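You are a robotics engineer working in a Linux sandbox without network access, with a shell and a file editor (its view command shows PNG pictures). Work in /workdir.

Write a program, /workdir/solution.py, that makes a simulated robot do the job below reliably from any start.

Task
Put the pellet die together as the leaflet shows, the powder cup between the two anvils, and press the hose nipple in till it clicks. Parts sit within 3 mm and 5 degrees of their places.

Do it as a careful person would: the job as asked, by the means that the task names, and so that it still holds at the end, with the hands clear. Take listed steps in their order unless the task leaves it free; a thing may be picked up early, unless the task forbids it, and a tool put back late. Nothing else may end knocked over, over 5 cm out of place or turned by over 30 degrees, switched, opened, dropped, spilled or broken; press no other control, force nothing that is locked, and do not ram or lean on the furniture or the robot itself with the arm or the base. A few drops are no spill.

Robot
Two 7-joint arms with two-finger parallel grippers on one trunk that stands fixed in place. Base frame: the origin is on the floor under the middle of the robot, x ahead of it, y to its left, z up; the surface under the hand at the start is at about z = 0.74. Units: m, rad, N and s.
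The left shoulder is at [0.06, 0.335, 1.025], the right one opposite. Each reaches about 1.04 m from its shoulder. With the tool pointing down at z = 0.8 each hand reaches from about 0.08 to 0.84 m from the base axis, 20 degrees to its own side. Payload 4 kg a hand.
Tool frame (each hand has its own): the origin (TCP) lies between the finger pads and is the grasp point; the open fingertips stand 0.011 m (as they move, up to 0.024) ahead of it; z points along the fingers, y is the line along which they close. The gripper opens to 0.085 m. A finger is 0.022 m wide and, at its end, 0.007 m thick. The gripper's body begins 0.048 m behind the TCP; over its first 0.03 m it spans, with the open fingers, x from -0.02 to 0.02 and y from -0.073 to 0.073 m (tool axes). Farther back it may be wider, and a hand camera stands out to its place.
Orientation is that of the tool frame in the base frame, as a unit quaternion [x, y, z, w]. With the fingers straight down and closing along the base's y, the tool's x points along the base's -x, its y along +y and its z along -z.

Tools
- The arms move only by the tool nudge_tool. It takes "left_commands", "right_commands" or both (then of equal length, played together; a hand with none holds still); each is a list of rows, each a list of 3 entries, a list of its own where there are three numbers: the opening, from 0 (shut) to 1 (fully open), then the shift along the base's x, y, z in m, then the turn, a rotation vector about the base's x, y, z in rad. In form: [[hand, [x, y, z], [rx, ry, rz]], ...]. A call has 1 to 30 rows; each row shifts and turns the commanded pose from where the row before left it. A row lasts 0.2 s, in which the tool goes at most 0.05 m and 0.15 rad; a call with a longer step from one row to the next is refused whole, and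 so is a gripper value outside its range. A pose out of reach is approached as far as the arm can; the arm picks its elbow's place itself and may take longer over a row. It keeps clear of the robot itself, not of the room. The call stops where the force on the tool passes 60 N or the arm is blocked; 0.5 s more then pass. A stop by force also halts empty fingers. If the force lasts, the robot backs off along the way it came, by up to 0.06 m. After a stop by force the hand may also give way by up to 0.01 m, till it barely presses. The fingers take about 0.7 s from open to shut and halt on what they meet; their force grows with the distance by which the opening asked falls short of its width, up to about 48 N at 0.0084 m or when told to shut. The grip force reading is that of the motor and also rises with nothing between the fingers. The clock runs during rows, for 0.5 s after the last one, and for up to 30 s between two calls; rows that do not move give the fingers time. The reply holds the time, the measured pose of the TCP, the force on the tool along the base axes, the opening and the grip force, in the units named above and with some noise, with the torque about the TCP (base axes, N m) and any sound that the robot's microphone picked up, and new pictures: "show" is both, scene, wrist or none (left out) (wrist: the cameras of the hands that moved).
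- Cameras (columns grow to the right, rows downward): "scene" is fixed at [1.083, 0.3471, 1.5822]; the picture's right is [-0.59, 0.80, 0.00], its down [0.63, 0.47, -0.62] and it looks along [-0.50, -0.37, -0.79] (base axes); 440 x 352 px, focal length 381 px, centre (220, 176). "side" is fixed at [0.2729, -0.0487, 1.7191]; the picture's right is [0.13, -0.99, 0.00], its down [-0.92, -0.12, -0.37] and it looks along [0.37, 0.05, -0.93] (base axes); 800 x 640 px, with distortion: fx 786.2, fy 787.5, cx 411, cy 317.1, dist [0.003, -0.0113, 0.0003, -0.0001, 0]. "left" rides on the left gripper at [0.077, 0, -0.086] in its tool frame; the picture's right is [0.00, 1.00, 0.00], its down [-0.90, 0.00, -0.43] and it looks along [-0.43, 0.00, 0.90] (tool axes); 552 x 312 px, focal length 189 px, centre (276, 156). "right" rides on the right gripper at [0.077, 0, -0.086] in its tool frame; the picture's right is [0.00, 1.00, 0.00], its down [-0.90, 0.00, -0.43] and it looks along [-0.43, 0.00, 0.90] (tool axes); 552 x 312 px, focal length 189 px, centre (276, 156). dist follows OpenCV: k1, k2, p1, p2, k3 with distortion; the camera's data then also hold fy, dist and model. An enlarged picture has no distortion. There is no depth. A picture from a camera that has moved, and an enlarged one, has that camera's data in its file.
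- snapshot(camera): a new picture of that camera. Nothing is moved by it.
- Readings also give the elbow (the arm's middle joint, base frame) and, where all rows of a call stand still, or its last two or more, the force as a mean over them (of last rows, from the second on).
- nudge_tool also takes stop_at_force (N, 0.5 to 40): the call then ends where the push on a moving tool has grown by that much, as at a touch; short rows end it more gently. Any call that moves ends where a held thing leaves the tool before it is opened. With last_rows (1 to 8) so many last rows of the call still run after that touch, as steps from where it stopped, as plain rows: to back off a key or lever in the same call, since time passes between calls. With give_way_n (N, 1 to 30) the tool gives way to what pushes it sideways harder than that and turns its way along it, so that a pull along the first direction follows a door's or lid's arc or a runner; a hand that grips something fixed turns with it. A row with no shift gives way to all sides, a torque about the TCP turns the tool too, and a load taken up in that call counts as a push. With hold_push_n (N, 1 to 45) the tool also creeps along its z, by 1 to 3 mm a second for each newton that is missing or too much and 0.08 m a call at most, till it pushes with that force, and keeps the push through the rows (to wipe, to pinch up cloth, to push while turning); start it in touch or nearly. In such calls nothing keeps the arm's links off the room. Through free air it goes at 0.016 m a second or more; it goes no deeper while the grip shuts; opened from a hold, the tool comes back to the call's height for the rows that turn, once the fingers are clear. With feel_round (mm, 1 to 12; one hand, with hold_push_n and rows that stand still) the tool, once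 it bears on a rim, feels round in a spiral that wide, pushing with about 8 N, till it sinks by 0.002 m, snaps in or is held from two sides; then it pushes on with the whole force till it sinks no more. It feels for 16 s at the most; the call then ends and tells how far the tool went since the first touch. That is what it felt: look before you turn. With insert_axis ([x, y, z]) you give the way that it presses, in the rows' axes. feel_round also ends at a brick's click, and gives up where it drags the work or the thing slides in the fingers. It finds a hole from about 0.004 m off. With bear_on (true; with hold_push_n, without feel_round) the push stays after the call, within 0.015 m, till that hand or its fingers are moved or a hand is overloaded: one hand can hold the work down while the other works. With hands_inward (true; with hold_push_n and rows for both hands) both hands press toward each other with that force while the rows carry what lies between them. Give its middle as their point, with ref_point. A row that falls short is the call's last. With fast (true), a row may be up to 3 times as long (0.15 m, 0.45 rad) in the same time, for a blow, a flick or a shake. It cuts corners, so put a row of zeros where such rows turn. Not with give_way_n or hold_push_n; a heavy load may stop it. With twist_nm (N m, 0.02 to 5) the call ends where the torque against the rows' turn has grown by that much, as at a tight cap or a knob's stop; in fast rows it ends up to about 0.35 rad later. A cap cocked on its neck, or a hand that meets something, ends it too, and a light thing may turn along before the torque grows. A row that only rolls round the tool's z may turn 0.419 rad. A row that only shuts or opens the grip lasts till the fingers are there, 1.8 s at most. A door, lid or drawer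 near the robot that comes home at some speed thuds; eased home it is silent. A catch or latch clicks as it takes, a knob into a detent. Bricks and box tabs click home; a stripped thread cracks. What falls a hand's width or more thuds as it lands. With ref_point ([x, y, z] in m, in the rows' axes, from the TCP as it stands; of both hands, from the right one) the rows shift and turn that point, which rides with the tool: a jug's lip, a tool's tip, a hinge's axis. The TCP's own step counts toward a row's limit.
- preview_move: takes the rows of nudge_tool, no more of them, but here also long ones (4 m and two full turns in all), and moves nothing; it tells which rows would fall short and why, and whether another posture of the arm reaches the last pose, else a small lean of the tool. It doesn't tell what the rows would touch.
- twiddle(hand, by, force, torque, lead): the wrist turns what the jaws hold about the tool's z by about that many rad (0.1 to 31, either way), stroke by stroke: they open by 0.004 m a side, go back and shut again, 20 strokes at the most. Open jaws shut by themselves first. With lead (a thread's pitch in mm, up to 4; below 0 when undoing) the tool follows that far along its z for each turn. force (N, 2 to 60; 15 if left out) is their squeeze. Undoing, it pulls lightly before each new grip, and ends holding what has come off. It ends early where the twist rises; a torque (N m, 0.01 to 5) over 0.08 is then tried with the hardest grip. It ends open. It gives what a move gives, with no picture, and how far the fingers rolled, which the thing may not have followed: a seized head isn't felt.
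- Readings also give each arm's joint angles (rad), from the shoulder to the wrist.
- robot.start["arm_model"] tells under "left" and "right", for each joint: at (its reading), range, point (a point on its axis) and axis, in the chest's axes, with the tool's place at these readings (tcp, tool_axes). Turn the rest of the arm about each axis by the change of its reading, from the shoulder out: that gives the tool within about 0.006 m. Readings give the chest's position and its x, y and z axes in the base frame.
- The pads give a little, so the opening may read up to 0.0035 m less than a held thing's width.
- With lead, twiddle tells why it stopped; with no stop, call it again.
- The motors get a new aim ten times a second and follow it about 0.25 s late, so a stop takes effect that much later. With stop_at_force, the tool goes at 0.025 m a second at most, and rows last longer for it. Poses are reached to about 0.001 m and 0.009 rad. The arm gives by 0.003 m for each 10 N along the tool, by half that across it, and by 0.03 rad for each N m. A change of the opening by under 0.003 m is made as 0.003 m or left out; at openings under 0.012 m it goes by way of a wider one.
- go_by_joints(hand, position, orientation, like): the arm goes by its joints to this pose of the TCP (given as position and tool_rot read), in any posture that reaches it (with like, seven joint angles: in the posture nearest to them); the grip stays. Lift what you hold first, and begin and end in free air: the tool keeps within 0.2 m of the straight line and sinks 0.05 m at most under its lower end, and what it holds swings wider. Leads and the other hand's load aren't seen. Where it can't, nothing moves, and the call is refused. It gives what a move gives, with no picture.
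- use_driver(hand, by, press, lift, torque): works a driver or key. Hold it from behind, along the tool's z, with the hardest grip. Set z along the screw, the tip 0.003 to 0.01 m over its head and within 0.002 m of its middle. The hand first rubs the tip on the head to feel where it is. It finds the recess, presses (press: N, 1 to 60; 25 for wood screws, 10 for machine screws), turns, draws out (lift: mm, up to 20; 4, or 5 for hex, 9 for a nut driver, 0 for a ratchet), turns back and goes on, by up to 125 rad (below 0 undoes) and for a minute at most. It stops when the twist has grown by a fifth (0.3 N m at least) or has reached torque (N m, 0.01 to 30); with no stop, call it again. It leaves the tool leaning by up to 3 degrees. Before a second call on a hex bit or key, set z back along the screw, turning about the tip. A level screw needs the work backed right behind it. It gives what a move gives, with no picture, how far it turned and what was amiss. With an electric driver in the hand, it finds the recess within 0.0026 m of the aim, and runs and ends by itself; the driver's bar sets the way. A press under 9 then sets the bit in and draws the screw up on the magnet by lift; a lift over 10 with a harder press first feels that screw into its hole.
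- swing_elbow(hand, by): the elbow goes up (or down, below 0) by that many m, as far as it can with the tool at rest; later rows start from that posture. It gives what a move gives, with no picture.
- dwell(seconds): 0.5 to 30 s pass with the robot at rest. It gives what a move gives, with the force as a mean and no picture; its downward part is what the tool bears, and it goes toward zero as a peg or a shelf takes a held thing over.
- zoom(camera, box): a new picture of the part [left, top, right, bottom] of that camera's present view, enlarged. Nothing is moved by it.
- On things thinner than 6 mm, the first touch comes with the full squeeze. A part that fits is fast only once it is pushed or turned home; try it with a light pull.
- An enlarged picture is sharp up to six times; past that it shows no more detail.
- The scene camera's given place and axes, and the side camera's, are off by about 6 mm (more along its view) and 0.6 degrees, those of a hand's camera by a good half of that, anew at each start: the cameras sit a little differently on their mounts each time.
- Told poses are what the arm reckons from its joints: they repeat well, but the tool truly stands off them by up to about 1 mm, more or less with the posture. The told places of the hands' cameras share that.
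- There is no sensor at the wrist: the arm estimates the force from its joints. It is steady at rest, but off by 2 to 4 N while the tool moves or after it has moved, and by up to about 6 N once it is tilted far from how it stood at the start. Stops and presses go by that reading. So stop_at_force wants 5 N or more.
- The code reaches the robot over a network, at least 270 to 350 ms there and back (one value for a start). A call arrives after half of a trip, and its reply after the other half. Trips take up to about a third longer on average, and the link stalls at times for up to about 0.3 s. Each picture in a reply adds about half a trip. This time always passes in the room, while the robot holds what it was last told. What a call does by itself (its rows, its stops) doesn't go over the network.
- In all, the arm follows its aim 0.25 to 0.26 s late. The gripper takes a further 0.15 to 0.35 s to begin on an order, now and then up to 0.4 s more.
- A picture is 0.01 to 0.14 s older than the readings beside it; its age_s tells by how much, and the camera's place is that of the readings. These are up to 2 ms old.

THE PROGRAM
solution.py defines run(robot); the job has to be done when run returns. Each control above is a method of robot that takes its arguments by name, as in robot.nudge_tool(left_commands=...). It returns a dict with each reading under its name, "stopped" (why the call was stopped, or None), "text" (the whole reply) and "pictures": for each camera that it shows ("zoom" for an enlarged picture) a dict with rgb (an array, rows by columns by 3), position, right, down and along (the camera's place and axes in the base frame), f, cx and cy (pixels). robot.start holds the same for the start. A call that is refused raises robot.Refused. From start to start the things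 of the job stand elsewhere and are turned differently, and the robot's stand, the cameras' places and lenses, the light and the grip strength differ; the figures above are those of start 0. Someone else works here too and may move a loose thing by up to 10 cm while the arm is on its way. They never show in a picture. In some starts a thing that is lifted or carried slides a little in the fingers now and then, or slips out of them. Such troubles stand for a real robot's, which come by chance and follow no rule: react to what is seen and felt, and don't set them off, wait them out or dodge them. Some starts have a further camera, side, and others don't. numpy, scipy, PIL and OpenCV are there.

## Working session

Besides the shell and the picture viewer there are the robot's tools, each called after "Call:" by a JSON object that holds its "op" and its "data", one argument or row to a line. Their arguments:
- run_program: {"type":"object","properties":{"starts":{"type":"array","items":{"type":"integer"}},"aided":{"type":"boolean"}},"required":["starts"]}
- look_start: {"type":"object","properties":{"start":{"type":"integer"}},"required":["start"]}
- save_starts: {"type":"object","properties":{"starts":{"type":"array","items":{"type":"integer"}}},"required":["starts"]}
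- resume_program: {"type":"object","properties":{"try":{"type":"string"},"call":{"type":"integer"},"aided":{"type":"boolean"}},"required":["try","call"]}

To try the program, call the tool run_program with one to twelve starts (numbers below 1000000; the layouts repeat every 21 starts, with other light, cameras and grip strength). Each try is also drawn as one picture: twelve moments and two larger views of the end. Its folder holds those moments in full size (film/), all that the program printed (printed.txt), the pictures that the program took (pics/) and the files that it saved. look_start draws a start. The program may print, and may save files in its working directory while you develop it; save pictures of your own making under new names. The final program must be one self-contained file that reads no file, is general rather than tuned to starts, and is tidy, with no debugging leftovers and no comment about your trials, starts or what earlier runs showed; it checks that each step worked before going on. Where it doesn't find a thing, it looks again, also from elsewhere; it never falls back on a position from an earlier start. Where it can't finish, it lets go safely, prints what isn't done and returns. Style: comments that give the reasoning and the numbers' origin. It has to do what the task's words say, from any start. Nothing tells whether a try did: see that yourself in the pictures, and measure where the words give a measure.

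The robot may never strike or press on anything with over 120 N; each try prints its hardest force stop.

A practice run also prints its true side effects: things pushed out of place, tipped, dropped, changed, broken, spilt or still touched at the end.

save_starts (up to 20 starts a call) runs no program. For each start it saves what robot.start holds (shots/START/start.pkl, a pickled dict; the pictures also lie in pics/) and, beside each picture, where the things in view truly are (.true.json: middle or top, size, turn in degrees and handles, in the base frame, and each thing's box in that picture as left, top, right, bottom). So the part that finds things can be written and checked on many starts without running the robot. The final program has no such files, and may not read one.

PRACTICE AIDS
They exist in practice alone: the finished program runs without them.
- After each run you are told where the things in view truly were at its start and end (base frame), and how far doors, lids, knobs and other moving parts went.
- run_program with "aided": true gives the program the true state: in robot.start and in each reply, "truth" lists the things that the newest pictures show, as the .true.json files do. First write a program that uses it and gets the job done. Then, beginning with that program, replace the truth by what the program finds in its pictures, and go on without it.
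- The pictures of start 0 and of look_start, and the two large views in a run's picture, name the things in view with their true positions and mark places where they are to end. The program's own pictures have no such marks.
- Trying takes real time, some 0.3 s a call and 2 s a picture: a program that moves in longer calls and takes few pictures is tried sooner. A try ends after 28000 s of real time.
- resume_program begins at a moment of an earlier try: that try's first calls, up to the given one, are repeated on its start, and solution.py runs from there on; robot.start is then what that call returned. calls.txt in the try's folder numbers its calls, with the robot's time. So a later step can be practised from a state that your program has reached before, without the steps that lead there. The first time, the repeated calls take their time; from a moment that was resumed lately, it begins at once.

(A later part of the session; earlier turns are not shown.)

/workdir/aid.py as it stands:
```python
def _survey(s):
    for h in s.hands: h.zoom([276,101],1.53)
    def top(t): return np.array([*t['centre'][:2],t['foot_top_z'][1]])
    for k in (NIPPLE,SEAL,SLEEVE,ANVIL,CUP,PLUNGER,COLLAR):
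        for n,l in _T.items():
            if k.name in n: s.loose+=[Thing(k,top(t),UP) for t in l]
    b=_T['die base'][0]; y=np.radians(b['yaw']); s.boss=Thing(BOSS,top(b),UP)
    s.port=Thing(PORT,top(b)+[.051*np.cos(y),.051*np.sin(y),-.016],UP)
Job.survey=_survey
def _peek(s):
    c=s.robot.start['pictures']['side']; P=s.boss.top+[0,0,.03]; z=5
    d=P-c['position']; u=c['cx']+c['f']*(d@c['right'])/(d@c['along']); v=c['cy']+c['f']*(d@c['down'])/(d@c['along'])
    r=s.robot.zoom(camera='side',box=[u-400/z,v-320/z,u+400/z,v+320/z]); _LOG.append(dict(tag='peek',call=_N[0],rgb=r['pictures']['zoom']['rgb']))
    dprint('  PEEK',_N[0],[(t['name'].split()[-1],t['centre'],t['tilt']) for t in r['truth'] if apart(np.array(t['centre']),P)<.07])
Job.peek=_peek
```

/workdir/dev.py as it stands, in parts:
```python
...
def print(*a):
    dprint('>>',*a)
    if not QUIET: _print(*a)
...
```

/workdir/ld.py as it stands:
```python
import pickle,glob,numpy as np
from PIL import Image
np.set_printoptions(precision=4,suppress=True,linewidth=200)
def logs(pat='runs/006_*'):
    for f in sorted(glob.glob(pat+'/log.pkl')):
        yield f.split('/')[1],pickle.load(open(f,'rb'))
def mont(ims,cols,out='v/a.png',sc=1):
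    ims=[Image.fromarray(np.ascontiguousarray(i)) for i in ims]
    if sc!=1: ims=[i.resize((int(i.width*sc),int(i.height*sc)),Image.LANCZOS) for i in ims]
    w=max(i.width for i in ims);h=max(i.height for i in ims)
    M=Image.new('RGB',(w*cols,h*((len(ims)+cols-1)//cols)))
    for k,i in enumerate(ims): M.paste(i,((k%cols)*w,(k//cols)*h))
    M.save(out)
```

```bash
cd /workdir; ./lg 009 101 215 | grep -vE "ask[0-9.]*  \[.* g 0\.[01] $" | cut -c1-190; python3 - <<'E'
from ld import *
L=pickle.load(open('runs/009_start4/log.pkl','rb'))
D={e['call']:e for e in L}
print([(e['call'],e.get('kind')) for e in L if e['tag']=='peek'])
E
```

```text
  #86 MEAS die anvil sup 1.00 top [ 0.7046 -0.1083  0.7595] d [-0.4 -0.3 -0.5] lean 0.3 dlean 0.3 err [-0.4 -0.3 -0.5] truetilt 0
  #88 t119.4 r n4 ask44.0 {'saf': 8} [0.7044 -0.1085 0.7777] F [-2.1 -1.1 0.3] o 0.0444 g 0.0 
  #89 MEAS die anvil sup 0.95 top [ 0.7044 -0.1081  0.7597] d [-0.2  0.2  0.2] lean 0.2 dlean 0.2 err [-0.6 -0.1 -0.3] truetilt 0
  #90 t122.0 r n1 ask26.0  [0.7045 -0.1081 0.7777] F [-2.2 -0.9 0.0] o 0.0316 g 34.6 
  #91 t123.4 r n3 ask26.0  [0.7045 -0.1088 0.8001] F [-1.2 0.3 -1.0] o 0.0316 g 34.2 
  #92 MEAS die anvil sup 0.97 top [ 0.7046 -0.1088  0.782 ] d [0.4 0.2 0.5] lean 0.2 dlean 0.1 err [-0.4  0.2 -0. ] truetilt 0
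  #93 t126.7 r n10 ask26.0  [0.651 0.0409 0.8644] F [-2.6 0.1 -0.7] o 0.0316 g 34.5 
  #94 MEAS die sleeve sup 0.97 top [0.6957 0.0681 0.8196] d [ 0.3 -1.3 -1.4] lean 0.0 dlean 0.0 err [-0.3  0.1 -0.4] truetilt 0
  #95 MEAS die anvil sup 0.95 top [0.6513 0.0404 0.8464] d [-0.  -0.  -0.1] lean 0.2 dlean 0.1 err [-0.7 -0.6 -0.6] truetilt 0
  #96 t129.6 r n6 ask26.0  [0.6965 0.066 0.8554] F [-1.2 -0.1 -0.6] o 0.0316 g 33.6 
  PEEK 97 [('base' [0.696 0.068 0.758] 0) ('sleeve' [0.696 0.068 0.791] 0) ('anvil' [0.697 0.067 0.831] 0) ('nipple' [0.683 0.02 0.774] 0)]
  #98 t131.4 r n3 ask26.0 {'saf': 7} [0.6956 0.0678 0.8477] F [-1.7 0.0 0.6] o 0.0316 g 34.7 
>>    left [-0.4309  1.3075 -0.1608] [-1.7  0.   0.6]
  PEEK 99 [('base' [0.696 0.068 0.758] 0) ('sleeve' [0.696 0.068 0.791] 0) ('anvil' [0.696 0.068 0.823] 0) ('nipple' [0.683 0.02 0.774] 0)]
  PEEK 101 [('base' [0.696 0.068 0.758] 0) ('sleeve' [0.696 0.068 0.791] 0) ('anvil' [0.696 0.068 0.783] 0) ('nipple' [0.683 0.02 0.774] 0)]
  #104 MEAS die sleeve sup 0.98 top [0.696  0.0677 0.8198] d [ 0.6 -1.7 -1.2] lean 0.3 dlean 0.3 err [ 0.2 -0.4 -0.2] truetilt 0
  PEEK 105 [('base' [0.696 0.068 0.758] 0) ('sleeve' [0.696 0.068 0.791] 0) ('anvil' [0.696 0.068 0.783] 0) ('nipple' [0.683 0.02 0.774] 0)]
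>> plan powder cup right [14.0362 16.    ]
  #107 MEAS powder cup sup 1.00 top [ 0.6782 -0.1793  0.7581] d [-0.8 -0.3  0.1] lean 0.3 dlean 0.3 err [-0.8 -0.3  0.1] truetilt 0
  #109 t143.7 r n4 ask44.0 {'saf': 8} [0.6777 -0.1787 0.7765] F [-1.3 0.3 0.7] o 0.0436 g 0.2 
  #110 MEAS powder cup sup 0.99 top [ 0.6787 -0.1791  0.7584] d [0.5 0.1 0.4] lean 0.2 dlean 0.2 err [-0.3 -0.1  0.4] truetilt 0
  #111 t145.5 r n1 ask29.0  [0.6784 -0.1789 0.7772] F [-1.4 0.1 2.0] o 0.0316 g 16.3 
  #112 t147.2 r n3 ask29.0  [0.6776 -0.1789 0.7981] F [-0.9 -0.5 -1.0] o 0.0281 g 0.1 stopped in row 3 (right hand): the held thing left the tool; the commanded pose is now the measured one
  #113 MEAS powder cup sup 0.21 top [ 0.6824 -0.178   0.7823] d [4.9 1.1 3.2] lean 21.0 dlean 21.0 err [ 2.6  2.2 24.7] truetilt 0
  #115 MEAS die sleeve sup 1.00 top [0.6961 0.0675 0.8196] d [ 0.7 -1.9 -1.4] lean 0.2 dlean 0.2 err [ 0.  -0.6 -0.4] truetilt 0
  #116 MEAS powder cup sup 0.23 top [0.6576 0.038  0.85  ] d [2.3 3.1 5.1] lean 16.9 dlean 17.0 err [-18.8 216.1  92.3] truetilt 0
  PEEK 118 [('base' [0.696 0.068 0.758] 0) ('sleeve' [0.696 0.068 0.791] 0) ('anvil' [0.696 0.068 0.783] 0) ('nipple' [0.683 0.02 0.774] 0)]
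  #119 t156.1 r n3 ask29.0 {'saf': 7} [0.6875 0.0609 0.8461] F [-1.9 -0.8 1.3] o 0.0291 g 0.0 stopped in row 3 (right hand): FORCE
>>    left [-0.0056  0.4271  6.3169] [-1.9 -0.8  1.3]
  PEEK 120 [('base' [0.696 0.068 0.758] 0) ('sleeve' [0.696 0.068 0.791] 0) ('anvil' [0.696 0.068 0.783] 0) ('nipple' [0.683 0.02 0.774] 0)]
  PEEK 122 [('base' [0.696 0.068 0.758] 0) ('sleeve' [0.696 0.068 0.791] 0) ('anvil' [0.696 0.068 0.783] 0) ('nipple' [0.683 0.02 0.774] 0)]
  #125 MEAS die sleeve sup 1.00 top [0.696  0.0674 0.8194] d [ 0.6 -2.  -1.6] lean 0.5 dlean 0.5 err [-0.1 -0.8 -0.6] truetilt 0
  PEEK 126 [('base' [0.696 0.068 0.758] 0) ('sleeve' [0.696 0.068 0.791] 0) ('anvil' [0.696 0.068 0.783] 0) ('nipple' [0.683 0.02 0.774] 0)]
>> plan die anvil right [11.9233 16.    ]
  #128 MEAS die anvil sup 1.00 top [ 0.7645 -0.1853  0.7594] d [-0.5 -0.3 -0.6] lean 0.5 dlean 0.5 err [-0.6 -0.3 -0.6] truetilt 0
  #130 t168.5 r n4 ask44.0 {'saf': 8} [0.7641 -0.185 0.7773] F [-2.3 0.3 0.0] o 0.0444 g 0.1 
  #131 MEAS die anvil sup 0.98 top [ 0.7647 -0.185   0.76  ] d [0.2 0.3 0.6] lean 0.2 dlean 0.2 err [-0.3  0.  -0. ] truetilt 0
  #132 t171.2 r n1 ask26.0  [0.7641 -0.1851 0.7777] F [-2.3 0.3 0.1] o 0.032 g 33.5 
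  #133 t172.6 r n3 ask26.0  [0.7636 -0.1852 0.7996] F [-1.4 0.2 -2.1] o 0.032 g 33.5 
  #134 MEAS die anvil sup 0.97 top [ 0.7644 -0.1848  0.7815] d [0.6 0.1 0.7] lean 0.2 dlean 0.2 err [-0.7  0.2 -0.5] truetilt 0
  #135 t176.4 r n13 ask26.0  [0.6513 0.0407 0.8638] F [-1.1 -0.4 -1.4] o 0.0316 g 33.8 
  #136 MEAS die sleeve sup 1.00 top [0.6961 0.0678 0.8198] d [ 0.7 -1.6 -1.2] lean 0.1 dlean 0.1 err [ 0.1 -0.2 -0.2] truetilt 0
  #137 MEAS die anvil sup 0.96 top [0.6521 0.0407 0.8433] d [ 0.1  0.1 -3.1] lean 0.9 dlean 0.8 err [-0.8 -0.4 -0.7] truetilt 1
  #138 t179.3 r n6 ask26.0  [0.6969 0.0657 0.8581] F [-1.8 -0.9 -0.4] o 0.0316 g 33.5 
  PEEK 139 [('base' [0.696 0.068 0.758] 0) ('sleeve' [0.696 0.068 0.791] 0) ('anvil' [0.696 0.068 0.783] 0) ('anvil' [0.698 0.066 0.831] 0) ('nipple' [0.683 0.02 0.774] 0)]
  #140 t181.2 r n3 ask26.0 {'saf': 7} [0.6962 0.0662 0.8527] F [-2.0 0.3 2.2] o 0.0316 g 33.8 
>>    left [-0.0539  0.4687  1.7989] [-2.   0.3  2.2]
  PEEK 141 [('base' [0.696 0.068 0.758] 0) ('sleeve' [0.696 0.068 0.791] 0) ('anvil' [0.696 0.068 0.783] 0) ('anvil' [0.697 0.067 0.825] 0) ('nipple' [0.683 0.02 0.774] 0)]
  PEEK 143 [('base' [0.696 0.068 0.758] 0) ('sleeve' [0.696 0.068 0.791] 0) ('anvil' [0.696 0.068 0.783] 0) ('anvil' [0.697 0.069 0.821] 16) ('nipple' [0.683 0.02 0.774] 0)]
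  #146 MEAS die sleeve sup 0.76 top [0.6961 0.0677 0.8196] d [ 0.8 -1.7 -1.4] lean 0.7 dlean 0.7 err [ 0.4 -0.5 -0.4] truetilt 0
  PEEK 147 [('base' [0.696 0.068 0.758] 0) ('sleeve' [0.696 0.068 0.791] 0) ('anvil' [0.696 0.068 0.783] 0) ('anvil' [0.697 0.069 0.821] 16) ('nipple' [0.683 0.02 0.774] 0)]
>> plan die plunger left [-20.9286  24.    ]
  #150 MEAS die plunger sup 0.99 top [0.8102 0.0482 0.7889] d [-0.8  0.2 -1.1] lean 0.4 dlean 0.4 err [-0.9  0.4 -1.1] truetilt 0
  #152 t201.7 l n8 ask44.0 {'saf': 8} [0.8037 0.0513 0.7905] F [-0.4 0.7 0.9] o 0.044 g 0.0 
  #153 MEAS die plunger sup 0.98 top [0.8105 0.0486 0.7893] d [0.3 0.3 0.3] lean 0.5 dlean 0.5 err [-0.5  0.8 -0.7] truetilt 0
  #154 t204.5 l n1 ask20.0  [0.8035 0.051 0.7911] F [1.8 0.4 2.5] o 0.0316 g 56.6 
  #155 t206.7 l n3 ask20.0  [0.8039 0.0509 0.8122] F [-0.2 0.5 -3.7] o 0.0316 g 56.3 
  #156 MEAS die plunger sup 0.97 top [0.8103 0.0484 0.81  ] d [-0.3  0.1 -0.9] lean 0.5 dlean 0.7 err [-0.4  0.5 -1. ] truetilt 0
  #157 t210.0 l n10 ask20.0  [0.6417 0.0904 0.8852] F [-1.1 -0.7 -3.1] o 0.0316 g 56.9 
  #158 MEAS die sleeve sup 0.74 top [0.6955 0.0691 0.8193] d [ 0.1 -0.3 -1.7] lean 0.2 dlean 0.2 err [-0.6  1.1 -0.7] truetilt 0
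  #159 MEAS die plunger sup 0.93 top [0.6483 0.0883 0.8834] d [ 0.  -0.   0.1] lean 0.2 dlean 0.4 err [-0.6  1.4 -0.6] truetilt 0
  #160 t212.9 l n6 ask20.0  [0.69 0.0708 0.8756] F [-1.6 0.2 -2.7] o 0.0316 g 56.7 
  PEEK 161 [('base' [0.696 0.068 0.758] 0) ('sleeve' [0.697 0.068 0.791] 0) ('anvil' [0.696 0.068 0.783] 0) ('anvil' [0.696 0.068 0.797] 0) ('plunger' [0.696 0.067 0.849] 1) ('nipple' [0.683
  #162 t215.0 l n4 ask20.0 {'saf': 7} [0.6898 0.0711 0.8656] F [-2.6 -0.3 -3.3] o 0.0316 g 56.6 
>>    left [ 0.2822  0.5456 -0.6896] [-2.6 -0.3 -3.3]
  PEEK 163 [('base' [0.696 0.068 0.758] 0) ('sleeve' [0.697 0.068 0.791] 0) ('anvil' [0.696 0.068 0.783] 0) ('anvil' [0.696 0.068 0.797] 0) ('plunger' [0.697 0.068 0.84] 1) ('nipple' [0.683 
  PEEK 165 [('base' [0.696 0.068 0.758] 0) ('sleeve' [0.696 0.068 0.791] 0) ('anvil' [0.696 0.068 0.783] 0) ('anvil' [0.696 0.068 0.797] 0) ('plunger' [0.696 0.068 0.829] 0) ('nipple' [0.683
  #168 MEAS die plunger sup 0.98 top [0.6956 0.0691 0.8532] d [ -0.5   1.4 -11.1] lean 0.6 dlean 0.6 err [-0.6  1.3 -0.8] truetilt 0
>> plan sealing collar left [ 7.4209 16.    ]
  #170 MEAS sealing collar sup 0.99 top [0.6844 0.4178 0.7553] d [-1.6  0.8 -0.7] lean 0.6 dlean 0.6 err [-1.7  0.8 -0.7] truetilt 0
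  #172 t228.4 l n5 ask58.0 {'saf': 8} [0.6852 0.4176 0.7716] F [-1.4 0.6 -0.1] o 0.058 g 0.0 
  #173 MEAS sealing collar sup 0.93 top [0.6848 0.4181 0.7559] d [0.4 0.4 0.6] lean 0.1 dlean 0.1 err [-1.2  1.1 -0.1] truetilt 0
  #174 t230.9 l n1 ask43.0  [0.6853 0.4175 0.7721] F [-1.5 0.5 -0.1] o 0.0456 g 16.3 
  #175 t232.5 l n3 ask43.0  [0.6853 0.418 0.7936] F [-0.8 1.9 -0.1] o 0.0456 g 16.1 
  #176 MEAS sealing collar sup 0.87 top [0.6846 0.4182 0.7774] d [-0.  -0.  -0.3] lean 0.4 dlean 0.4 err [-0.3  1.2 -0.6] truetilt 0
  #177 t236.9 l n16 ask43.0  [0.6515 0.086 0.9027] F [0.1 0.3 -1.5] o 0.0456 g 16.4 
  #178 MEAS die plunger sup 0.38 top [0.6958 0.0698 0.8586] d [-0.4  2.1 -5.7] lean 0.0 dlean 0.0 err [-0.2  1.8  4.6] truetilt 0
  #179 MEAS sealing collar sup 0.86 top [0.6506 0.0866 0.8869] d [-0.   0.  -0.1] lean 0.7 dlean 0.3 err [-0.4  0.6 -0.1] truetilt 1
  #180 t239.8 l n6 ask43.0  [0.6968 0.0703 0.889] F [-1.0 -0.3 -0.1] o 0.0456 g 15.8 
  PEEK 181 [('base' [0.696 0.068 0.758] 0) ('sleeve' [0.696 0.068 0.791] 0) ('collar' [0.696 0.069 0.868] 0) ('anvil' [0.696 0.068 0.783] 0) ('anvil' [0.696 0.068 0.797] 0) ('plunger' [0.696
  #182 t244.3 l n16 ask43.0 {'saf': 7} [0.6962 0.0695 0.8455] F [0.8 -2.2 3.5] o 0.0456 g 16.3 
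>>    left [-0.0736 -0.403   1.8402] [ 0.8 -2.2  3.5]
  PEEK 183 [('base' [0.696 0.068 0.758] 0) ('sleeve' [0.696 0.068 0.791] 0) ('collar' [0.696 0.069 0.825] 0) ('anvil' [0.696 0.068 0.783] 0) ('anvil' [0.697 0.068 0.797] 0) ('plunger' [0.696
  PEEK 185 [('base' [0.696 0.068 0.758] 0) ('sleeve' [0.696 0.068 0.791] 0) ('collar' [0.696 0.069 0.825] 0) ('anvil' [0.696 0.068 0.783] 0) ('anvil' [0.697 0.068 0.797] 0) ('plunger' [0.696
  #188 MEAS sealing collar sup 0.55 top [0.6956 0.0702 0.8289] d [-0.   0.1  1.6] lean 0.4 dlean 0.4 err [-0.4  1.2 -1.1] truetilt 0
[(22, None), (37, None), (39, None), (56, None), (58, None), (60, None), (76, None), (78, None), (80, None), (97, None), (99, None), (101, None), (105, None), (118, None), (120, None), (122, None), (126, None), (139, None), (141, None), (143, None), (147, None), (161, None), (163, None), (165, None), (181, None), (183, None), (185, None)]
```

```bash
cd /workdir && wc -l main.py dev.py aid.py && cat main.py
```

```text
  541 main.py
   55 dev.py
   15 aid.py
  611 total
from dataclasses import dataclass, replace

import cv2
import numpy as np
from scipy.spatial.transform import Rotation

UP = np.array([0.0, 0.0, 1.0])
STILL = [0.0, 0.0, 0.0]
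TABLE = 0.74
FULL_OPENING = 0.085


@dataclass(frozen=True)
class Kind:
    name: str
    radius: float
    height: float
    rings: tuple
    depth: float = 0.0
    ahead: float = 0.0
    squeeze: float = 0.0


BOSS = Kind("die base", 0.016, 0.036, ((0.0148, 0), (0.016, 0.0012)))
PORT = Kind("hose port", 0.0101, 0.02, ((0.0101, 0), (0.0053, 0)))
NIPPLE = Kind("hose nipple", 0.008, 0.041, ((0.008, 0.015), (0.00355, 0), (0.00195, 0)), 0.027, 0.006, 0.016)
SEAL = Kind("base seal", 0.026, 0.005, ((0.026, 0), (0.0174, 0), (0.0164, 0.001)), 0.0048, 0.004, 0.003)
SLEEVE = Kind("die sleeve", 0.026, 0.058, ((0.026, 0), (0.01785, 0), (0.01625, 0.0016)), 0.025, 0.008, 0.012)
ANVIL = Kind("die anvil", 0.016, 0.014, ((0.016, 0.001), (0.015, 0)), 0.0075, 0.004, 0.006)
CUP = Kind("powder cup", 0.016, 0.012, ((0.016, 0), (0.0151, 0)), 0.007, 0.004, 0.003)
PLUNGER = Kind("die plunger", 0.016, 0.05, ((0.016, 0.0012), (0.0148, 0)), 0.025, 0.008, 0.012)
COLLAR = Kind("sealing collar", 0.023, 0.01, ((0.023, 0), (0.01735, 0), (0.0163, 0.001)), 0.008, 0.004, 0.003)
BOSS_HEIGHT = 0.016
PORT_OFFSET = 0.051


@dataclass(eq=False)
class Thing:
    kind: Kind
    top: np.ndarray
    axis: np.ndarray
    support: float = 0.0

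    @property
    def foot(self):
        return self.top - self.axis * self.kind.height

    @property
    def lean(self):
        return np.degrees(np.arccos(min(self.axis[2], 1.0)))


@dataclass(frozen=True)
class Pose:
    position: np.ndarray
    rotation: Rotation

    def apply(self, points):
        return self.position + self.rotation.apply(points)

    def inverse(self):
        back = self.rotation.inv()
        return Pose(-back.apply(self.position), back)

    def carry(self, thing):
        return replace(thing, top=self.apply(thing.top), axis=self.rotation.apply(thing.axis))

    def shifted(self, shift):
        return Pose(self.position + shift, self.rotation)

    def toward(self, other, share):
        turn = (other.rotation * self.rotation.inv()).as_rotvec()
        return Pose(self.position + share * (other.position - self.position),
                    Rotation.from_rotvec(share * turn) * self.rotation)

    @property
    def forward(self):
        return unit(self.rotation.apply([1.0, 0, 0]) * [1, 1, 0])


class Trouble(Exception):
    pass


def unit(vector):
    vector = np.asarray(vector, float)
    return vector / np.linalg.norm(vector, axis=-1, keepdims=True)


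def apart(a, b):
    return np.linalg.norm(a[..., :2] - b[..., :2], axis=-1)


def swing(a, b):
    cross = np.cross(a, b)
    sine = np.linalg.norm(cross)
    return Rotation.from_rotvec(cross * np.arctan2(sine, a @ b) / max(sine, 1e-12))


def attitude(heading, tilt):
    return Rotation.from_euler("ZYX", [heading, -tilt, np.pi])


def fingertip(opening):
    return 0.011 + np.sqrt(0.0575 ** 2 - (opening / 2 - 0.0057) ** 2) - 0.044


def circle(count):
    angle = np.arange(count) * 2 * np.pi / count
    return np.stack([np.cos(angle), np.sin(angle), 0 * angle], 1)


# ---------------------------------------------------------------- pictures

PITCH = np.radians(25.48)
MOUNT = Pose(np.array([0.0768, 0, -0.0862]), Rotation.from_matrix(
    np.array([[0, 1, 0], [-np.cos(PITCH), 0, -np.sin(PITCH)], [-np.sin(PITCH), 0, np.cos(PITCH)]]).T))


class View:
    def __init__(self, picture, mount, opening):
        told = Rotation.from_matrix(np.array([picture["right"], picture["down"], picture["along"]]).T)
        rotation = told * MOUNT.rotation.inv()
        self.tool = Pose(picture["position"] - rotation.apply(MOUNT.position), rotation)
        self.set_mount(mount)
        self.opening = opening
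        self.f = picture["f"]
        self.centre = np.array([picture["cx"], picture["cy"]]) - 0.5
        self.image = cv2.GaussianBlur(picture["rgb"].astype(np.float32), (0, 0), 0.8)
        self.size = np.array(self.image.shape[1::-1])

    def set_mount(self, mount):
        self.position = self.tool.apply(mount.position)
        self.axes = (self.tool.rotation * mount.rotation).as_matrix()

    def project(self, points):
        local = (points - self.position) @ self.axes
        return local[..., :2] / np.maximum(local[..., 2:], 1e-3) * self.f + self.centre

    def pixel(self, point):
        return (point - self.position) @ self.axes[:, 2] / self.f

    def sample(self, pixels):
        grid = pixels.reshape(-1, pixels.shape[-2], 2).astype(np.float32)
        colours = cv2.remap(self.image, grid, None, cv2.INTER_LINEAR, borderMode=cv2.BORDER_REPLICATE)
        return colours.reshape(pixels.shape[:-1] + (3,))

    def sees(self, points):
        pixels = self.project(points)
        seen = np.all((pixels > 2) & (pixels < self.size - 3), axis=-1)
        turn = self.tool.rotation.as_matrix()
        eye = (self.position - self.tool.position) @ turn
        ray = (points - self.position) @ turn + 1e-9
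        half, tip = self.opening / 2, fingertip(self.opening)
        boxes = [([-0.04, -0.075, -0.15], [0.04, 0.075, -0.048])]
        for side in (-1, 1):
            boxes.append(([-0.012, side * (half - 0.001), -0.05], [0.012, side * (half + 0.009), tip + 0.001]))
            boxes.append(([-0.015, side * (half + 0.002), -0.05], [0.015, side * (half + 0.025), tip - 0.02]))
        for corner, opposite in boxes:
            a, b = (corner - eye) / ray, (opposite - eye) / ray
            enter, leave = np.minimum(a, b).max(-1), np.maximum(a, b).min(-1)
            seen &= ~((enter < leave) & (enter < 1) & (leave > 0))
        return seen

    def outline(self, points, tangents):
        pixels = self.project(points)
        along = unit(self.project(points + 1e-4 * tangents) - pixels)
        return pixels, along[:, ::-1] * [1, -1]

    def edges(self, pixels, normals, reach):
        steps = np.arange(-reach - 1, reach + 1.01, 0.5)
        colours = self.sample(pixels[:, None] + steps[:, None] * normals[:, None])
        slope = np.linalg.norm(colours[:, 2:] - colours[:, :-2], axis=2)
        before, middle, after = slope[:, :-2], slope[:, 1:-1], slope[:, 2:]
        steps = steps[2:-2]
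        peak = (middle >= before) & (middle >= after)
        best = np.argmax(peak * np.sqrt(middle) * np.exp(-(steps / reach) ** 2), axis=1)
        a, b, c = (part[np.arange(len(best)), best] for part in (before, middle, after))
        vertex = np.clip(0.25 * (a - c) / np.minimum(a - 2 * b + c, -1e-3), -0.25, 0.25)
        return steps[best] + vertex, b * peak.any(1)


def fit_outline(view, outline, start, expected, spread):
    x, spread = np.array(start, float), np.array(spread)
    for reach in (5, 4, 3, 2, 2):
        pixels, normals = outline(x)
        offset, strength = view.edges(pixels, normals, reach)
        jacobian = np.stack([((outline(x + d)[0] - pixels) * normals).sum(1) / 1e-5
                             for d in np.eye(len(x)) * 1e-5], 1)
        step = np.zeros(len(x))
        for _ in range(5):
            weight = np.minimum(strength / 10, 1) / (1 + ((offset - jacobian @ step) * 5 / reach) ** 2)
            step = np.linalg.solve(jacobian.T @ (jacobian * weight[:, None]) + np.diag(spread ** -2),
                                   jacobian.T @ (weight * offset) + (expected - x) / spread ** 2)
        x += step
    return x, (np.abs(offset - jacobian @ step) < 0.8) & (strength > 3)


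def fit_mount(view):
    share = np.linspace(0, 1, 24)[:, None]
    points, tangents = [], []
    for y in (-view.opening / 2, view.opening / 2):
        for a, b in np.array([[[-0.006, y, 0.011], [0.005, y, 0.011]], [[-0.011, y, 0.006], [-0.011, y, -0.016]]]):
            points.append(a + share * (b - a))
            tangents.append(0 * share + unit(b - a))
    points, tangents = np.vstack(points), np.vstack(tangents)
    shifts = np.mgrid[-10:11, -10:11, -13:14].reshape(3, -1).T * 1e-3
    outward = np.sign(points[:, 1:2]) * [0, 0.0008, 0]
    turn = view.tool.rotation.as_matrix().T
    gap, pad = (view.sample(view.project(view.tool.position + (points + side * outward - shifts[:, None]) @ turn))
                for side in (-1, 1))
    start = np.r_[shifts[(gap - pad).mean((1, 2)).argmax()], STILL]

    def mount(x):
        return Pose(MOUNT.position + x[:3], Rotation.from_rotvec(x[3:]) * MOUNT.rotation)

    def outline(x):
        view.set_mount(mount(x))
        return view.outline(view.tool.apply(points), view.tool.rotation.apply(tangents))

    x, on_edge = fit_outline(view, outline, start, np.zeros(6), [0.004] * 3 + [0.004] * 3)
    return mount(x), on_edge.mean()


def ring_points(thing, count):
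    out = swing(UP, thing.axis).apply(circle(count))
    points = np.vstack([thing.top - depth * thing.axis + radius * out for radius, depth in thing.kind.rings])
    return points, np.tile(np.cross(thing.axis, out), (len(thing.kind.rings), 1))


def fit_rings(view, guess, sideways, deep, lean):
    points, tangents = ring_points(guess, 40)
    seen = view.sees(points)
    if seen.mean() < 0.3:
        return replace(guess, support=0.0)
    pixels, normals = view.outline(points[seen], tangents[seen])
    middle, size = view.project(guess.top), view.pixel(guess.top)
    distance = np.linalg.norm(guess.top - view.position)
    stride = max(0.0004 / size, 1.0)
    steps = np.arange(-round(sideways / size / stride), round(sideways / size / stride) + 1) * stride
    shifts = np.stack(np.meshgrid(steps, steps), -1).reshape(-1, 1, 2)
    trials = []
    for further in np.arange(-round(deep / 0.002), round(deep / 0.002) + 1) * 0.002:
        moved = middle + (pixels - middle) * distance / (distance + further) + shifts
        across = view.sample(moved + 0.8 * stride * normals) - view.sample(moved - 0.8 * stride * normals)
        score = ((across ** 2).sum(2) ** 0.25).mean(1)
        trials.append((score.max(), further, shifts[score.argmax(), 0]))
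    _, further, shift = max(trials, key=lambda trial: trial[0])
    start = view.position + (guess.top + view.axes[:, :2] @ shift * size - view.position) * (1 + further / distance)
    frame = swing(UP, guess.axis)

    def thing(x):
        return Thing(guess.kind, x[:3], frame.apply(unit([x[3], x[4], 1])))

    seen = view.sees(ring_points(thing(np.r_[start, 0, 0]), 96)[0])
    if seen.mean() < 0.3:
        return replace(guess, support=0.0)

    def outline(x):
        return view.outline(*(part[seen] for part in ring_points(thing(x), 96)))

    x, on_edge = fit_outline(view, outline, np.r_[start, 0, 0], np.r_[guess.top, 0, 0], [0.005] * 3 + [lean] * 2)
    return replace(thing(x), support=on_edge.mean())


def measure(view, guess, sideways=0.004, deep=0.008, lean=0.1):
    best = fit_rings(view, guess, sideways, deep, lean)
    if best.support < 0.75 and lean > 0.05:
        for slope, count in ((0.13, 6), (0.26, 10)):
            for direction in circle(count):
                axis = swing(UP, guess.axis).apply(unit(UP + slope * direction))
                other = fit_rings(view, replace(guess, axis=axis), sideways, deep, lean)
                best = max(best, other, key=lambda thing: thing.support)
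    return best


# ---------------------------------------------------------------- hands

def hand_points(opening):
    tip, half = fingertip(opening), opening / 2
    points = []
    for back, thick, wide in ((0, 0.007, 0.011), (0.012, 0.008, 0.011), (0.022, 0.013, 0.012), (0.035, 0.018, 0.014),
                              (0.05, 0.03, 0.019), (0.07, 0.036, 0.02), (0.09, 0.036, 0.02)):
        points += [[x, side * (half + y), tip - back] for side in (-1, 1)
                   for x in (-wide, 0, wide) for y in (0, thick / 2, thick)]
    points += [MOUNT.position + [x, y, 0.012] for x in (-0.02, 0.02) for y in (-0.02, 0.02)]
    return np.array(points)


class Hand:
    def __init__(self, robot, side):
        self.robot, self.side = robot, side
        self.sign = 1 if side == "left" else -1
        self.model = robot.start["arm_model"][side]
        self.shoulder = (np.array(robot.start["chest position"])
                         + np.array(self.model["point"][1]) @ np.array(robot.start["chest axes"]))
        self.mount = MOUNT
        self.held = None
        self.read(robot.start)
        self.aim = self.pose
        self.asked = FULL_OPENING

    def read(self, reply):
        self.pose = Pose(np.array(reply[f"{self.side}_position"]), Rotation.from_quat(reply[f"{self.side}_tool_rot"]))
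        self.opening = reply[f"{self.side}_opening"]
        self.force = np.array(reply[f"{self.side}_contact_force"])
        self.reply = reply

    def send(self, steps, **options):
        rows = [[float(np.clip(self.asked / FULL_OPENING, 0, 1)), list(shift), list(turn)] for shift, turn in steps]
        self.read(self.robot.nudge_tool(**{f"{self.side}_commands": rows}, **options))
        return self.reply

    def move(self, *poses, stride=0.03, **options):
        steps, last = [], self.aim
        for pose in poses:
            shift = pose.position - last.position
            turn = (pose.rotation * last.rotation.inv()).as_rotvec()
            count = int(max(np.linalg.norm(shift) / stride, np.linalg.norm(turn) / 0.13)) + 1
            steps += [(shift / count, turn / count)] * count
            last = pose
        for first in range(0, len(steps), 30):
            if self.send(steps[first:first + 30], **options)["stopped"]:
                break
        arrived = not self.reply["stopped"] and np.linalg.norm(self.pose.position - last.position) < 0.003
        self.aim = last.toward(self.pose, 0.4) if arrived else self.pose
        return arrived

    def grip(self, opening):
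        self.asked = opening
        self.send([(STILL, STILL)])

    def roll_over(self):
        sense = np.dot(self.model["axis"][6], self.model["tool_axes"][2]) * self.model["at"][6]
        self.send([(STILL, self.pose.rotation.apply([0, 0, -np.sign(sense) * np.pi / 8]))] * 8)
        self.aim = self.pose

    def stretch(self, pose):
        return np.linalg.norm(pose.apply([0, 0, -0.3095]) - self.shoulder)

    def zoom(self, middle, times):
        half = np.array([276, 156]) / times
        middle = np.clip(middle, half, [552, 312] - half)
        box = np.clip(np.r_[middle - half, middle + half], 0, [552, 312, 552, 312])
        picture = self.robot.zoom(camera=self.side, box=box.tolist())["pictures"]["zoom"]
        return View(picture, self.mount, self.opening)

    def look(self, point, span):
        local = self.mount.inverse().apply(self.pose.inverse().apply(point))
        f = self.robot.start["pictures"][self.side]["f"]
        return self.zoom(np.array([276, 156]) + f * local[:2] / local[2], np.clip(312 * local[2] / f / span, 1, 6))

    def measure(self, guess, **ranges):
        return measure(self.look(guess.top - 0.5 * guess.kind.rings[0][1] * guess.axis, 2 * guess.kind.radius + 0.016), guess, **ranges)

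    def calibrate(self):
        self.mount, support = fit_mount(self.zoom([276, 212], 2.5))
        return support > 0.7

    def outline(self):
        points = hand_points(max(self.opening, self.asked))
        if self.held:
            rim = swing(UP, self.held.axis).apply(circle(8)) * self.held.kind.radius
            points = np.vstack([points, self.held.foot + rim, self.held.foot])
        return points


def grasp_pose(thing, heading, tilt):
    kind, frame = thing.kind, swing(UP, thing.axis)
    rotation = frame * attitude(heading, tilt)
    corner = thing.top - frame.apply([kind.ahead * np.cos(heading), kind.ahead * np.sin(heading), kind.depth])
    return Pose(corner - rotation.apply([-0.011, 0, fingertip(2 * kind.radius)]), rotation)


def gaps(points, obstacles):
    return apart(points[:, None], obstacles) - obstacles[:, 3], points[:, None, 2] - obstacles[:, 2]


class Job:
    def __init__(self, robot):
        self.robot = robot
        self.hands = [Hand(robot, "left"), Hand(robot, "right")]
        self.loose = []
        self.boss = self.port = None
        self.fitted = []

    def obstacles(self, without=None):
        things = [thing for thing in self.loose + self.fitted + [self.boss] if thing is not without]
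        rows = [[*thing.top, thing.kind.radius] for thing in things]
        along = unit((self.port.top - self.boss.top) * [1, 1, 0])
        rows += [[*(self.boss.top + reach * along - BOSS_HEIGHT * UP), 0.05] for reach in (-0.03, 0, 0.03)]
        return np.array(rows)

    def lift(self, hand, poses):
        points = np.vstack([pose.apply(hand.outline()) for pose in poses])
        beside, above = gaps(points, self.obstacles())
        return max(0.0, (0.012 - above)[beside < 0.015].max(initial=0.0))

    def travel(self, hand, goal):
        start = hand.aim
        level = start.shifted((goal.position[2] - start.position[2]) * UP)
        lift = self.lift(hand, [level.toward(goal, share) for share in np.linspace(0, 1, 25)])
        way = [level.shifted(lift * UP)] if level.position[2] + lift > start.position[2] else []
        way += [goal.shifted(lift * UP)] + ([goal] if lift else [])
        if not hand.move(*way):
            raise Trouble(f"the {hand.side} hand was held up on its way")

    def hover(self, hand, pose):
        self.travel(hand, pose.shifted(self.lift(hand, [pose]) * UP))

    def park(self, hand):
        rest = Pose(np.array([0.48, 0.33 * hand.sign, 0.98]), attitude(0, np.radians(25)))
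        if apart(hand.pose.position, rest.position) > 0.02:
            self.travel(hand, rest)

    def best_heading(self, hand, thing, tilt, obstacles, room):
        bearing = np.arctan2(*(thing.top - hand.shoulder)[1::-1])
        points = hand_points(2 * thing.kind.radius + room)
        options = []
        for off in np.radians(np.arange(-70, 71, 7)):
            pose = grasp_pose(thing, bearing + off, tilt)
            clear = np.maximum(*gaps(pose.apply(points), obstacles)).min()
            stretch = max(hand.stretch(pose), hand.stretch(pose.shifted((0.88 - pose.position[2]) * UP)))
            cost = off ** 2 + 2 * (max(0.008 - clear, 0) / 0.004) ** 2 + (max(stretch - 0.70, 0) / 0.01) ** 2
            options.append((cost, bearing + off))
        return min(options)

    def plan(self, thing, seat, hands):
        options = []
        for hand in hands:
            for tilt in np.radians(np.arange(16, 45, 4)):
                pick, heading = self.best_heading(hand, thing, tilt, self.obstacles(thing), 0.012)
                place, _ = self.best_heading(hand, seat, tilt, self.beside_seat(seat), 0.008)
                options.append((pick + place + 6 * tilt, hand, heading, tilt))
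        return min(options, key=lambda option: option[0])[1:]

    def beside_seat(self, seat):
        obstacles = self.obstacles()
        keep = (apart(obstacles, seat.top) > 0.005) & (obstacles[:, 3] < 0.04)
        return obstacles[keep]

    def seat(self, kind):
        plate = self.boss.top - BOSS_HEIGHT * UP
        mouth = plate + (SEAL.height + SLEEVE.height) * UP
        top = {NIPPLE: self.port.top + 0.031 * UP,
               SEAL: plate + SEAL.height * UP,
               SLEEVE: mouth,
               ANVIL: mouth + (ANVIL.depth + 0.001) * UP,
               CUP: mouth + (CUP.depth + 0.001) * UP,
               PLUNGER: self.boss.top + (2 * ANVIL.height + CUP.height + PLUNGER.height) * UP,
               COLLAR: mouth + COLLAR.height * UP}[kind]
        return Thing(kind, top, UP)

    def pick(self, thing):
        kind = thing.kind
        hand, heading, tilt = self.plan(thing, self.seat(kind), self.hands)
        print("plan", kind.name, hand.side, np.degrees([heading, tilt]))
        self.park(next(other for other in self.hands if other is not hand))
        hand.asked = 2 * kind.radius + 0.012
        grasp = grasp_pose(thing, heading, tilt)
        self.hover(hand, grasp.shifted(-0.08 * grasp.forward + (kind.depth + 0.03) * UP))
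        seen = hand.measure(thing)
        thing.top, thing.axis = seen.top, (seen.axis if seen.lean > 3 else UP)
        grasp = grasp_pose(thing, heading, tilt)
        self.travel(hand, grasp.shifted((kind.depth + 0.012) * thing.axis))
        hand.move(grasp, stride=0.005, stop_at_force=8)
        seen = hand.measure(thing, sideways=0.003, deep=0.004)
        hand.grip(max(2 * kind.radius - kind.squeeze, 0))
        hand.move(hand.aim.shifted(0.022 * UP), stride=0.008)
        hand.held = grasp.inverse().carry(thing)
        self.loose.remove(thing)
        self.check_hold(hand)
        return hand, tilt

    def check_hold(self, hand):
        view = hand.look(hand.pose.apply(hand.held.top), 2 * hand.held.kind.radius + 0.016)
        seen = measure(view, view.tool.carry(hand.held), sideways=0.003, deep=0.004)
        hand.held = view.tool.inverse().carry(seen)

    def placing_pose(self, hand, seat, heading, tilt):
        rotation = attitude(heading, tilt)
        rotation = swing(rotation.apply(hand.held.axis), UP) * rotation
        return Pose(seat.top - rotation.apply(hand.held.top), rotation)

    def place(self, hand, tilt):
        kind = hand.held.kind
        seat = self.seat(kind)
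        _, heading = self.best_heading(hand, seat, tilt, self.beside_seat(seat), 0.008)
        guide = {NIPPLE: self.port, SEAL: self.boss, SLEEVE: self.boss}.get(kind) or self.fitted[-1]
        pose = self.placing_pose(hand, seat, heading, tilt)
        entry = guide.top[2] - seat.foot[2]
        self.hover(hand, pose.shifted((entry + 0.012) * UP - (kind.radius + guide.kind.radius + 0.01) * pose.forward))
        seen = hand.measure(guide, lean=0.01)
        self.check_hold(hand)
        seat.top = seat.top + seen.top - guide.top
        pose = self.placing_pose(hand, seat, heading, tilt)
        hand.move(pose.shifted(max(entry + 0.012, hand.aim.position[2] - pose.position[2]) * UP), pose.shifted((entry + 0.004) * UP), stride=0.012)
        self.peek()
        hand.move(pose, stride=0.003, stop_at_force=7)
        print("   left", (hand.pose.position - pose.position) * 1000, hand.force)
        if kind is NIPPLE:
            for _ in range(12):
                hand.move(hand.aim.shifted(-0.0015 * UP), stop_at_force=40)
                print("   press", (hand.pose.position - pose.position) * 1000, hand.force)
                if hand.force[2] > 45: break
            hand.move(hand.pose.shifted(0.002 * UP))
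        self.peek()
        hand.grip(2 * kind.radius + 0.008)
        hand.held = None
        self.peek()
        hand.move(hand.aim.shifted((max(entry, 0) + kind.depth + 0.012) * UP), stride=0.01)
        if kind in (ANVIL, CUP):
            hand.move(hand.aim.shifted(-0.033 * pose.forward))
            hand.measure(guide)
            self.peek()
        else:
            self.fitted.append(seat)
            self.hover(hand, hand.aim.shifted(-0.06 * pose.forward))
            hand.measure(seat)

    def peek(self):
        pass

    def survey(self):
        pass

    def run(self):
        for hand in self.hands:
            hand.roll_over()
            hand.move(Pose(np.array([0.5, 0.25 * hand.sign, 1.06]), attitude(0, np.radians(30))))
            print(hand.calibrate())
        self.survey()
        for kind in (NIPPLE, SEAL, SLEEVE, ANVIL, CUP, ANVIL, PLUNGER, COLLAR):
            thing = next(thing for thing in self.loose if thing.kind is kind)
            self.place(*self.pick(thing))
        for hand in self.hands:
            self.park(hand)


def run(robot):
    Job(robot).run()
```

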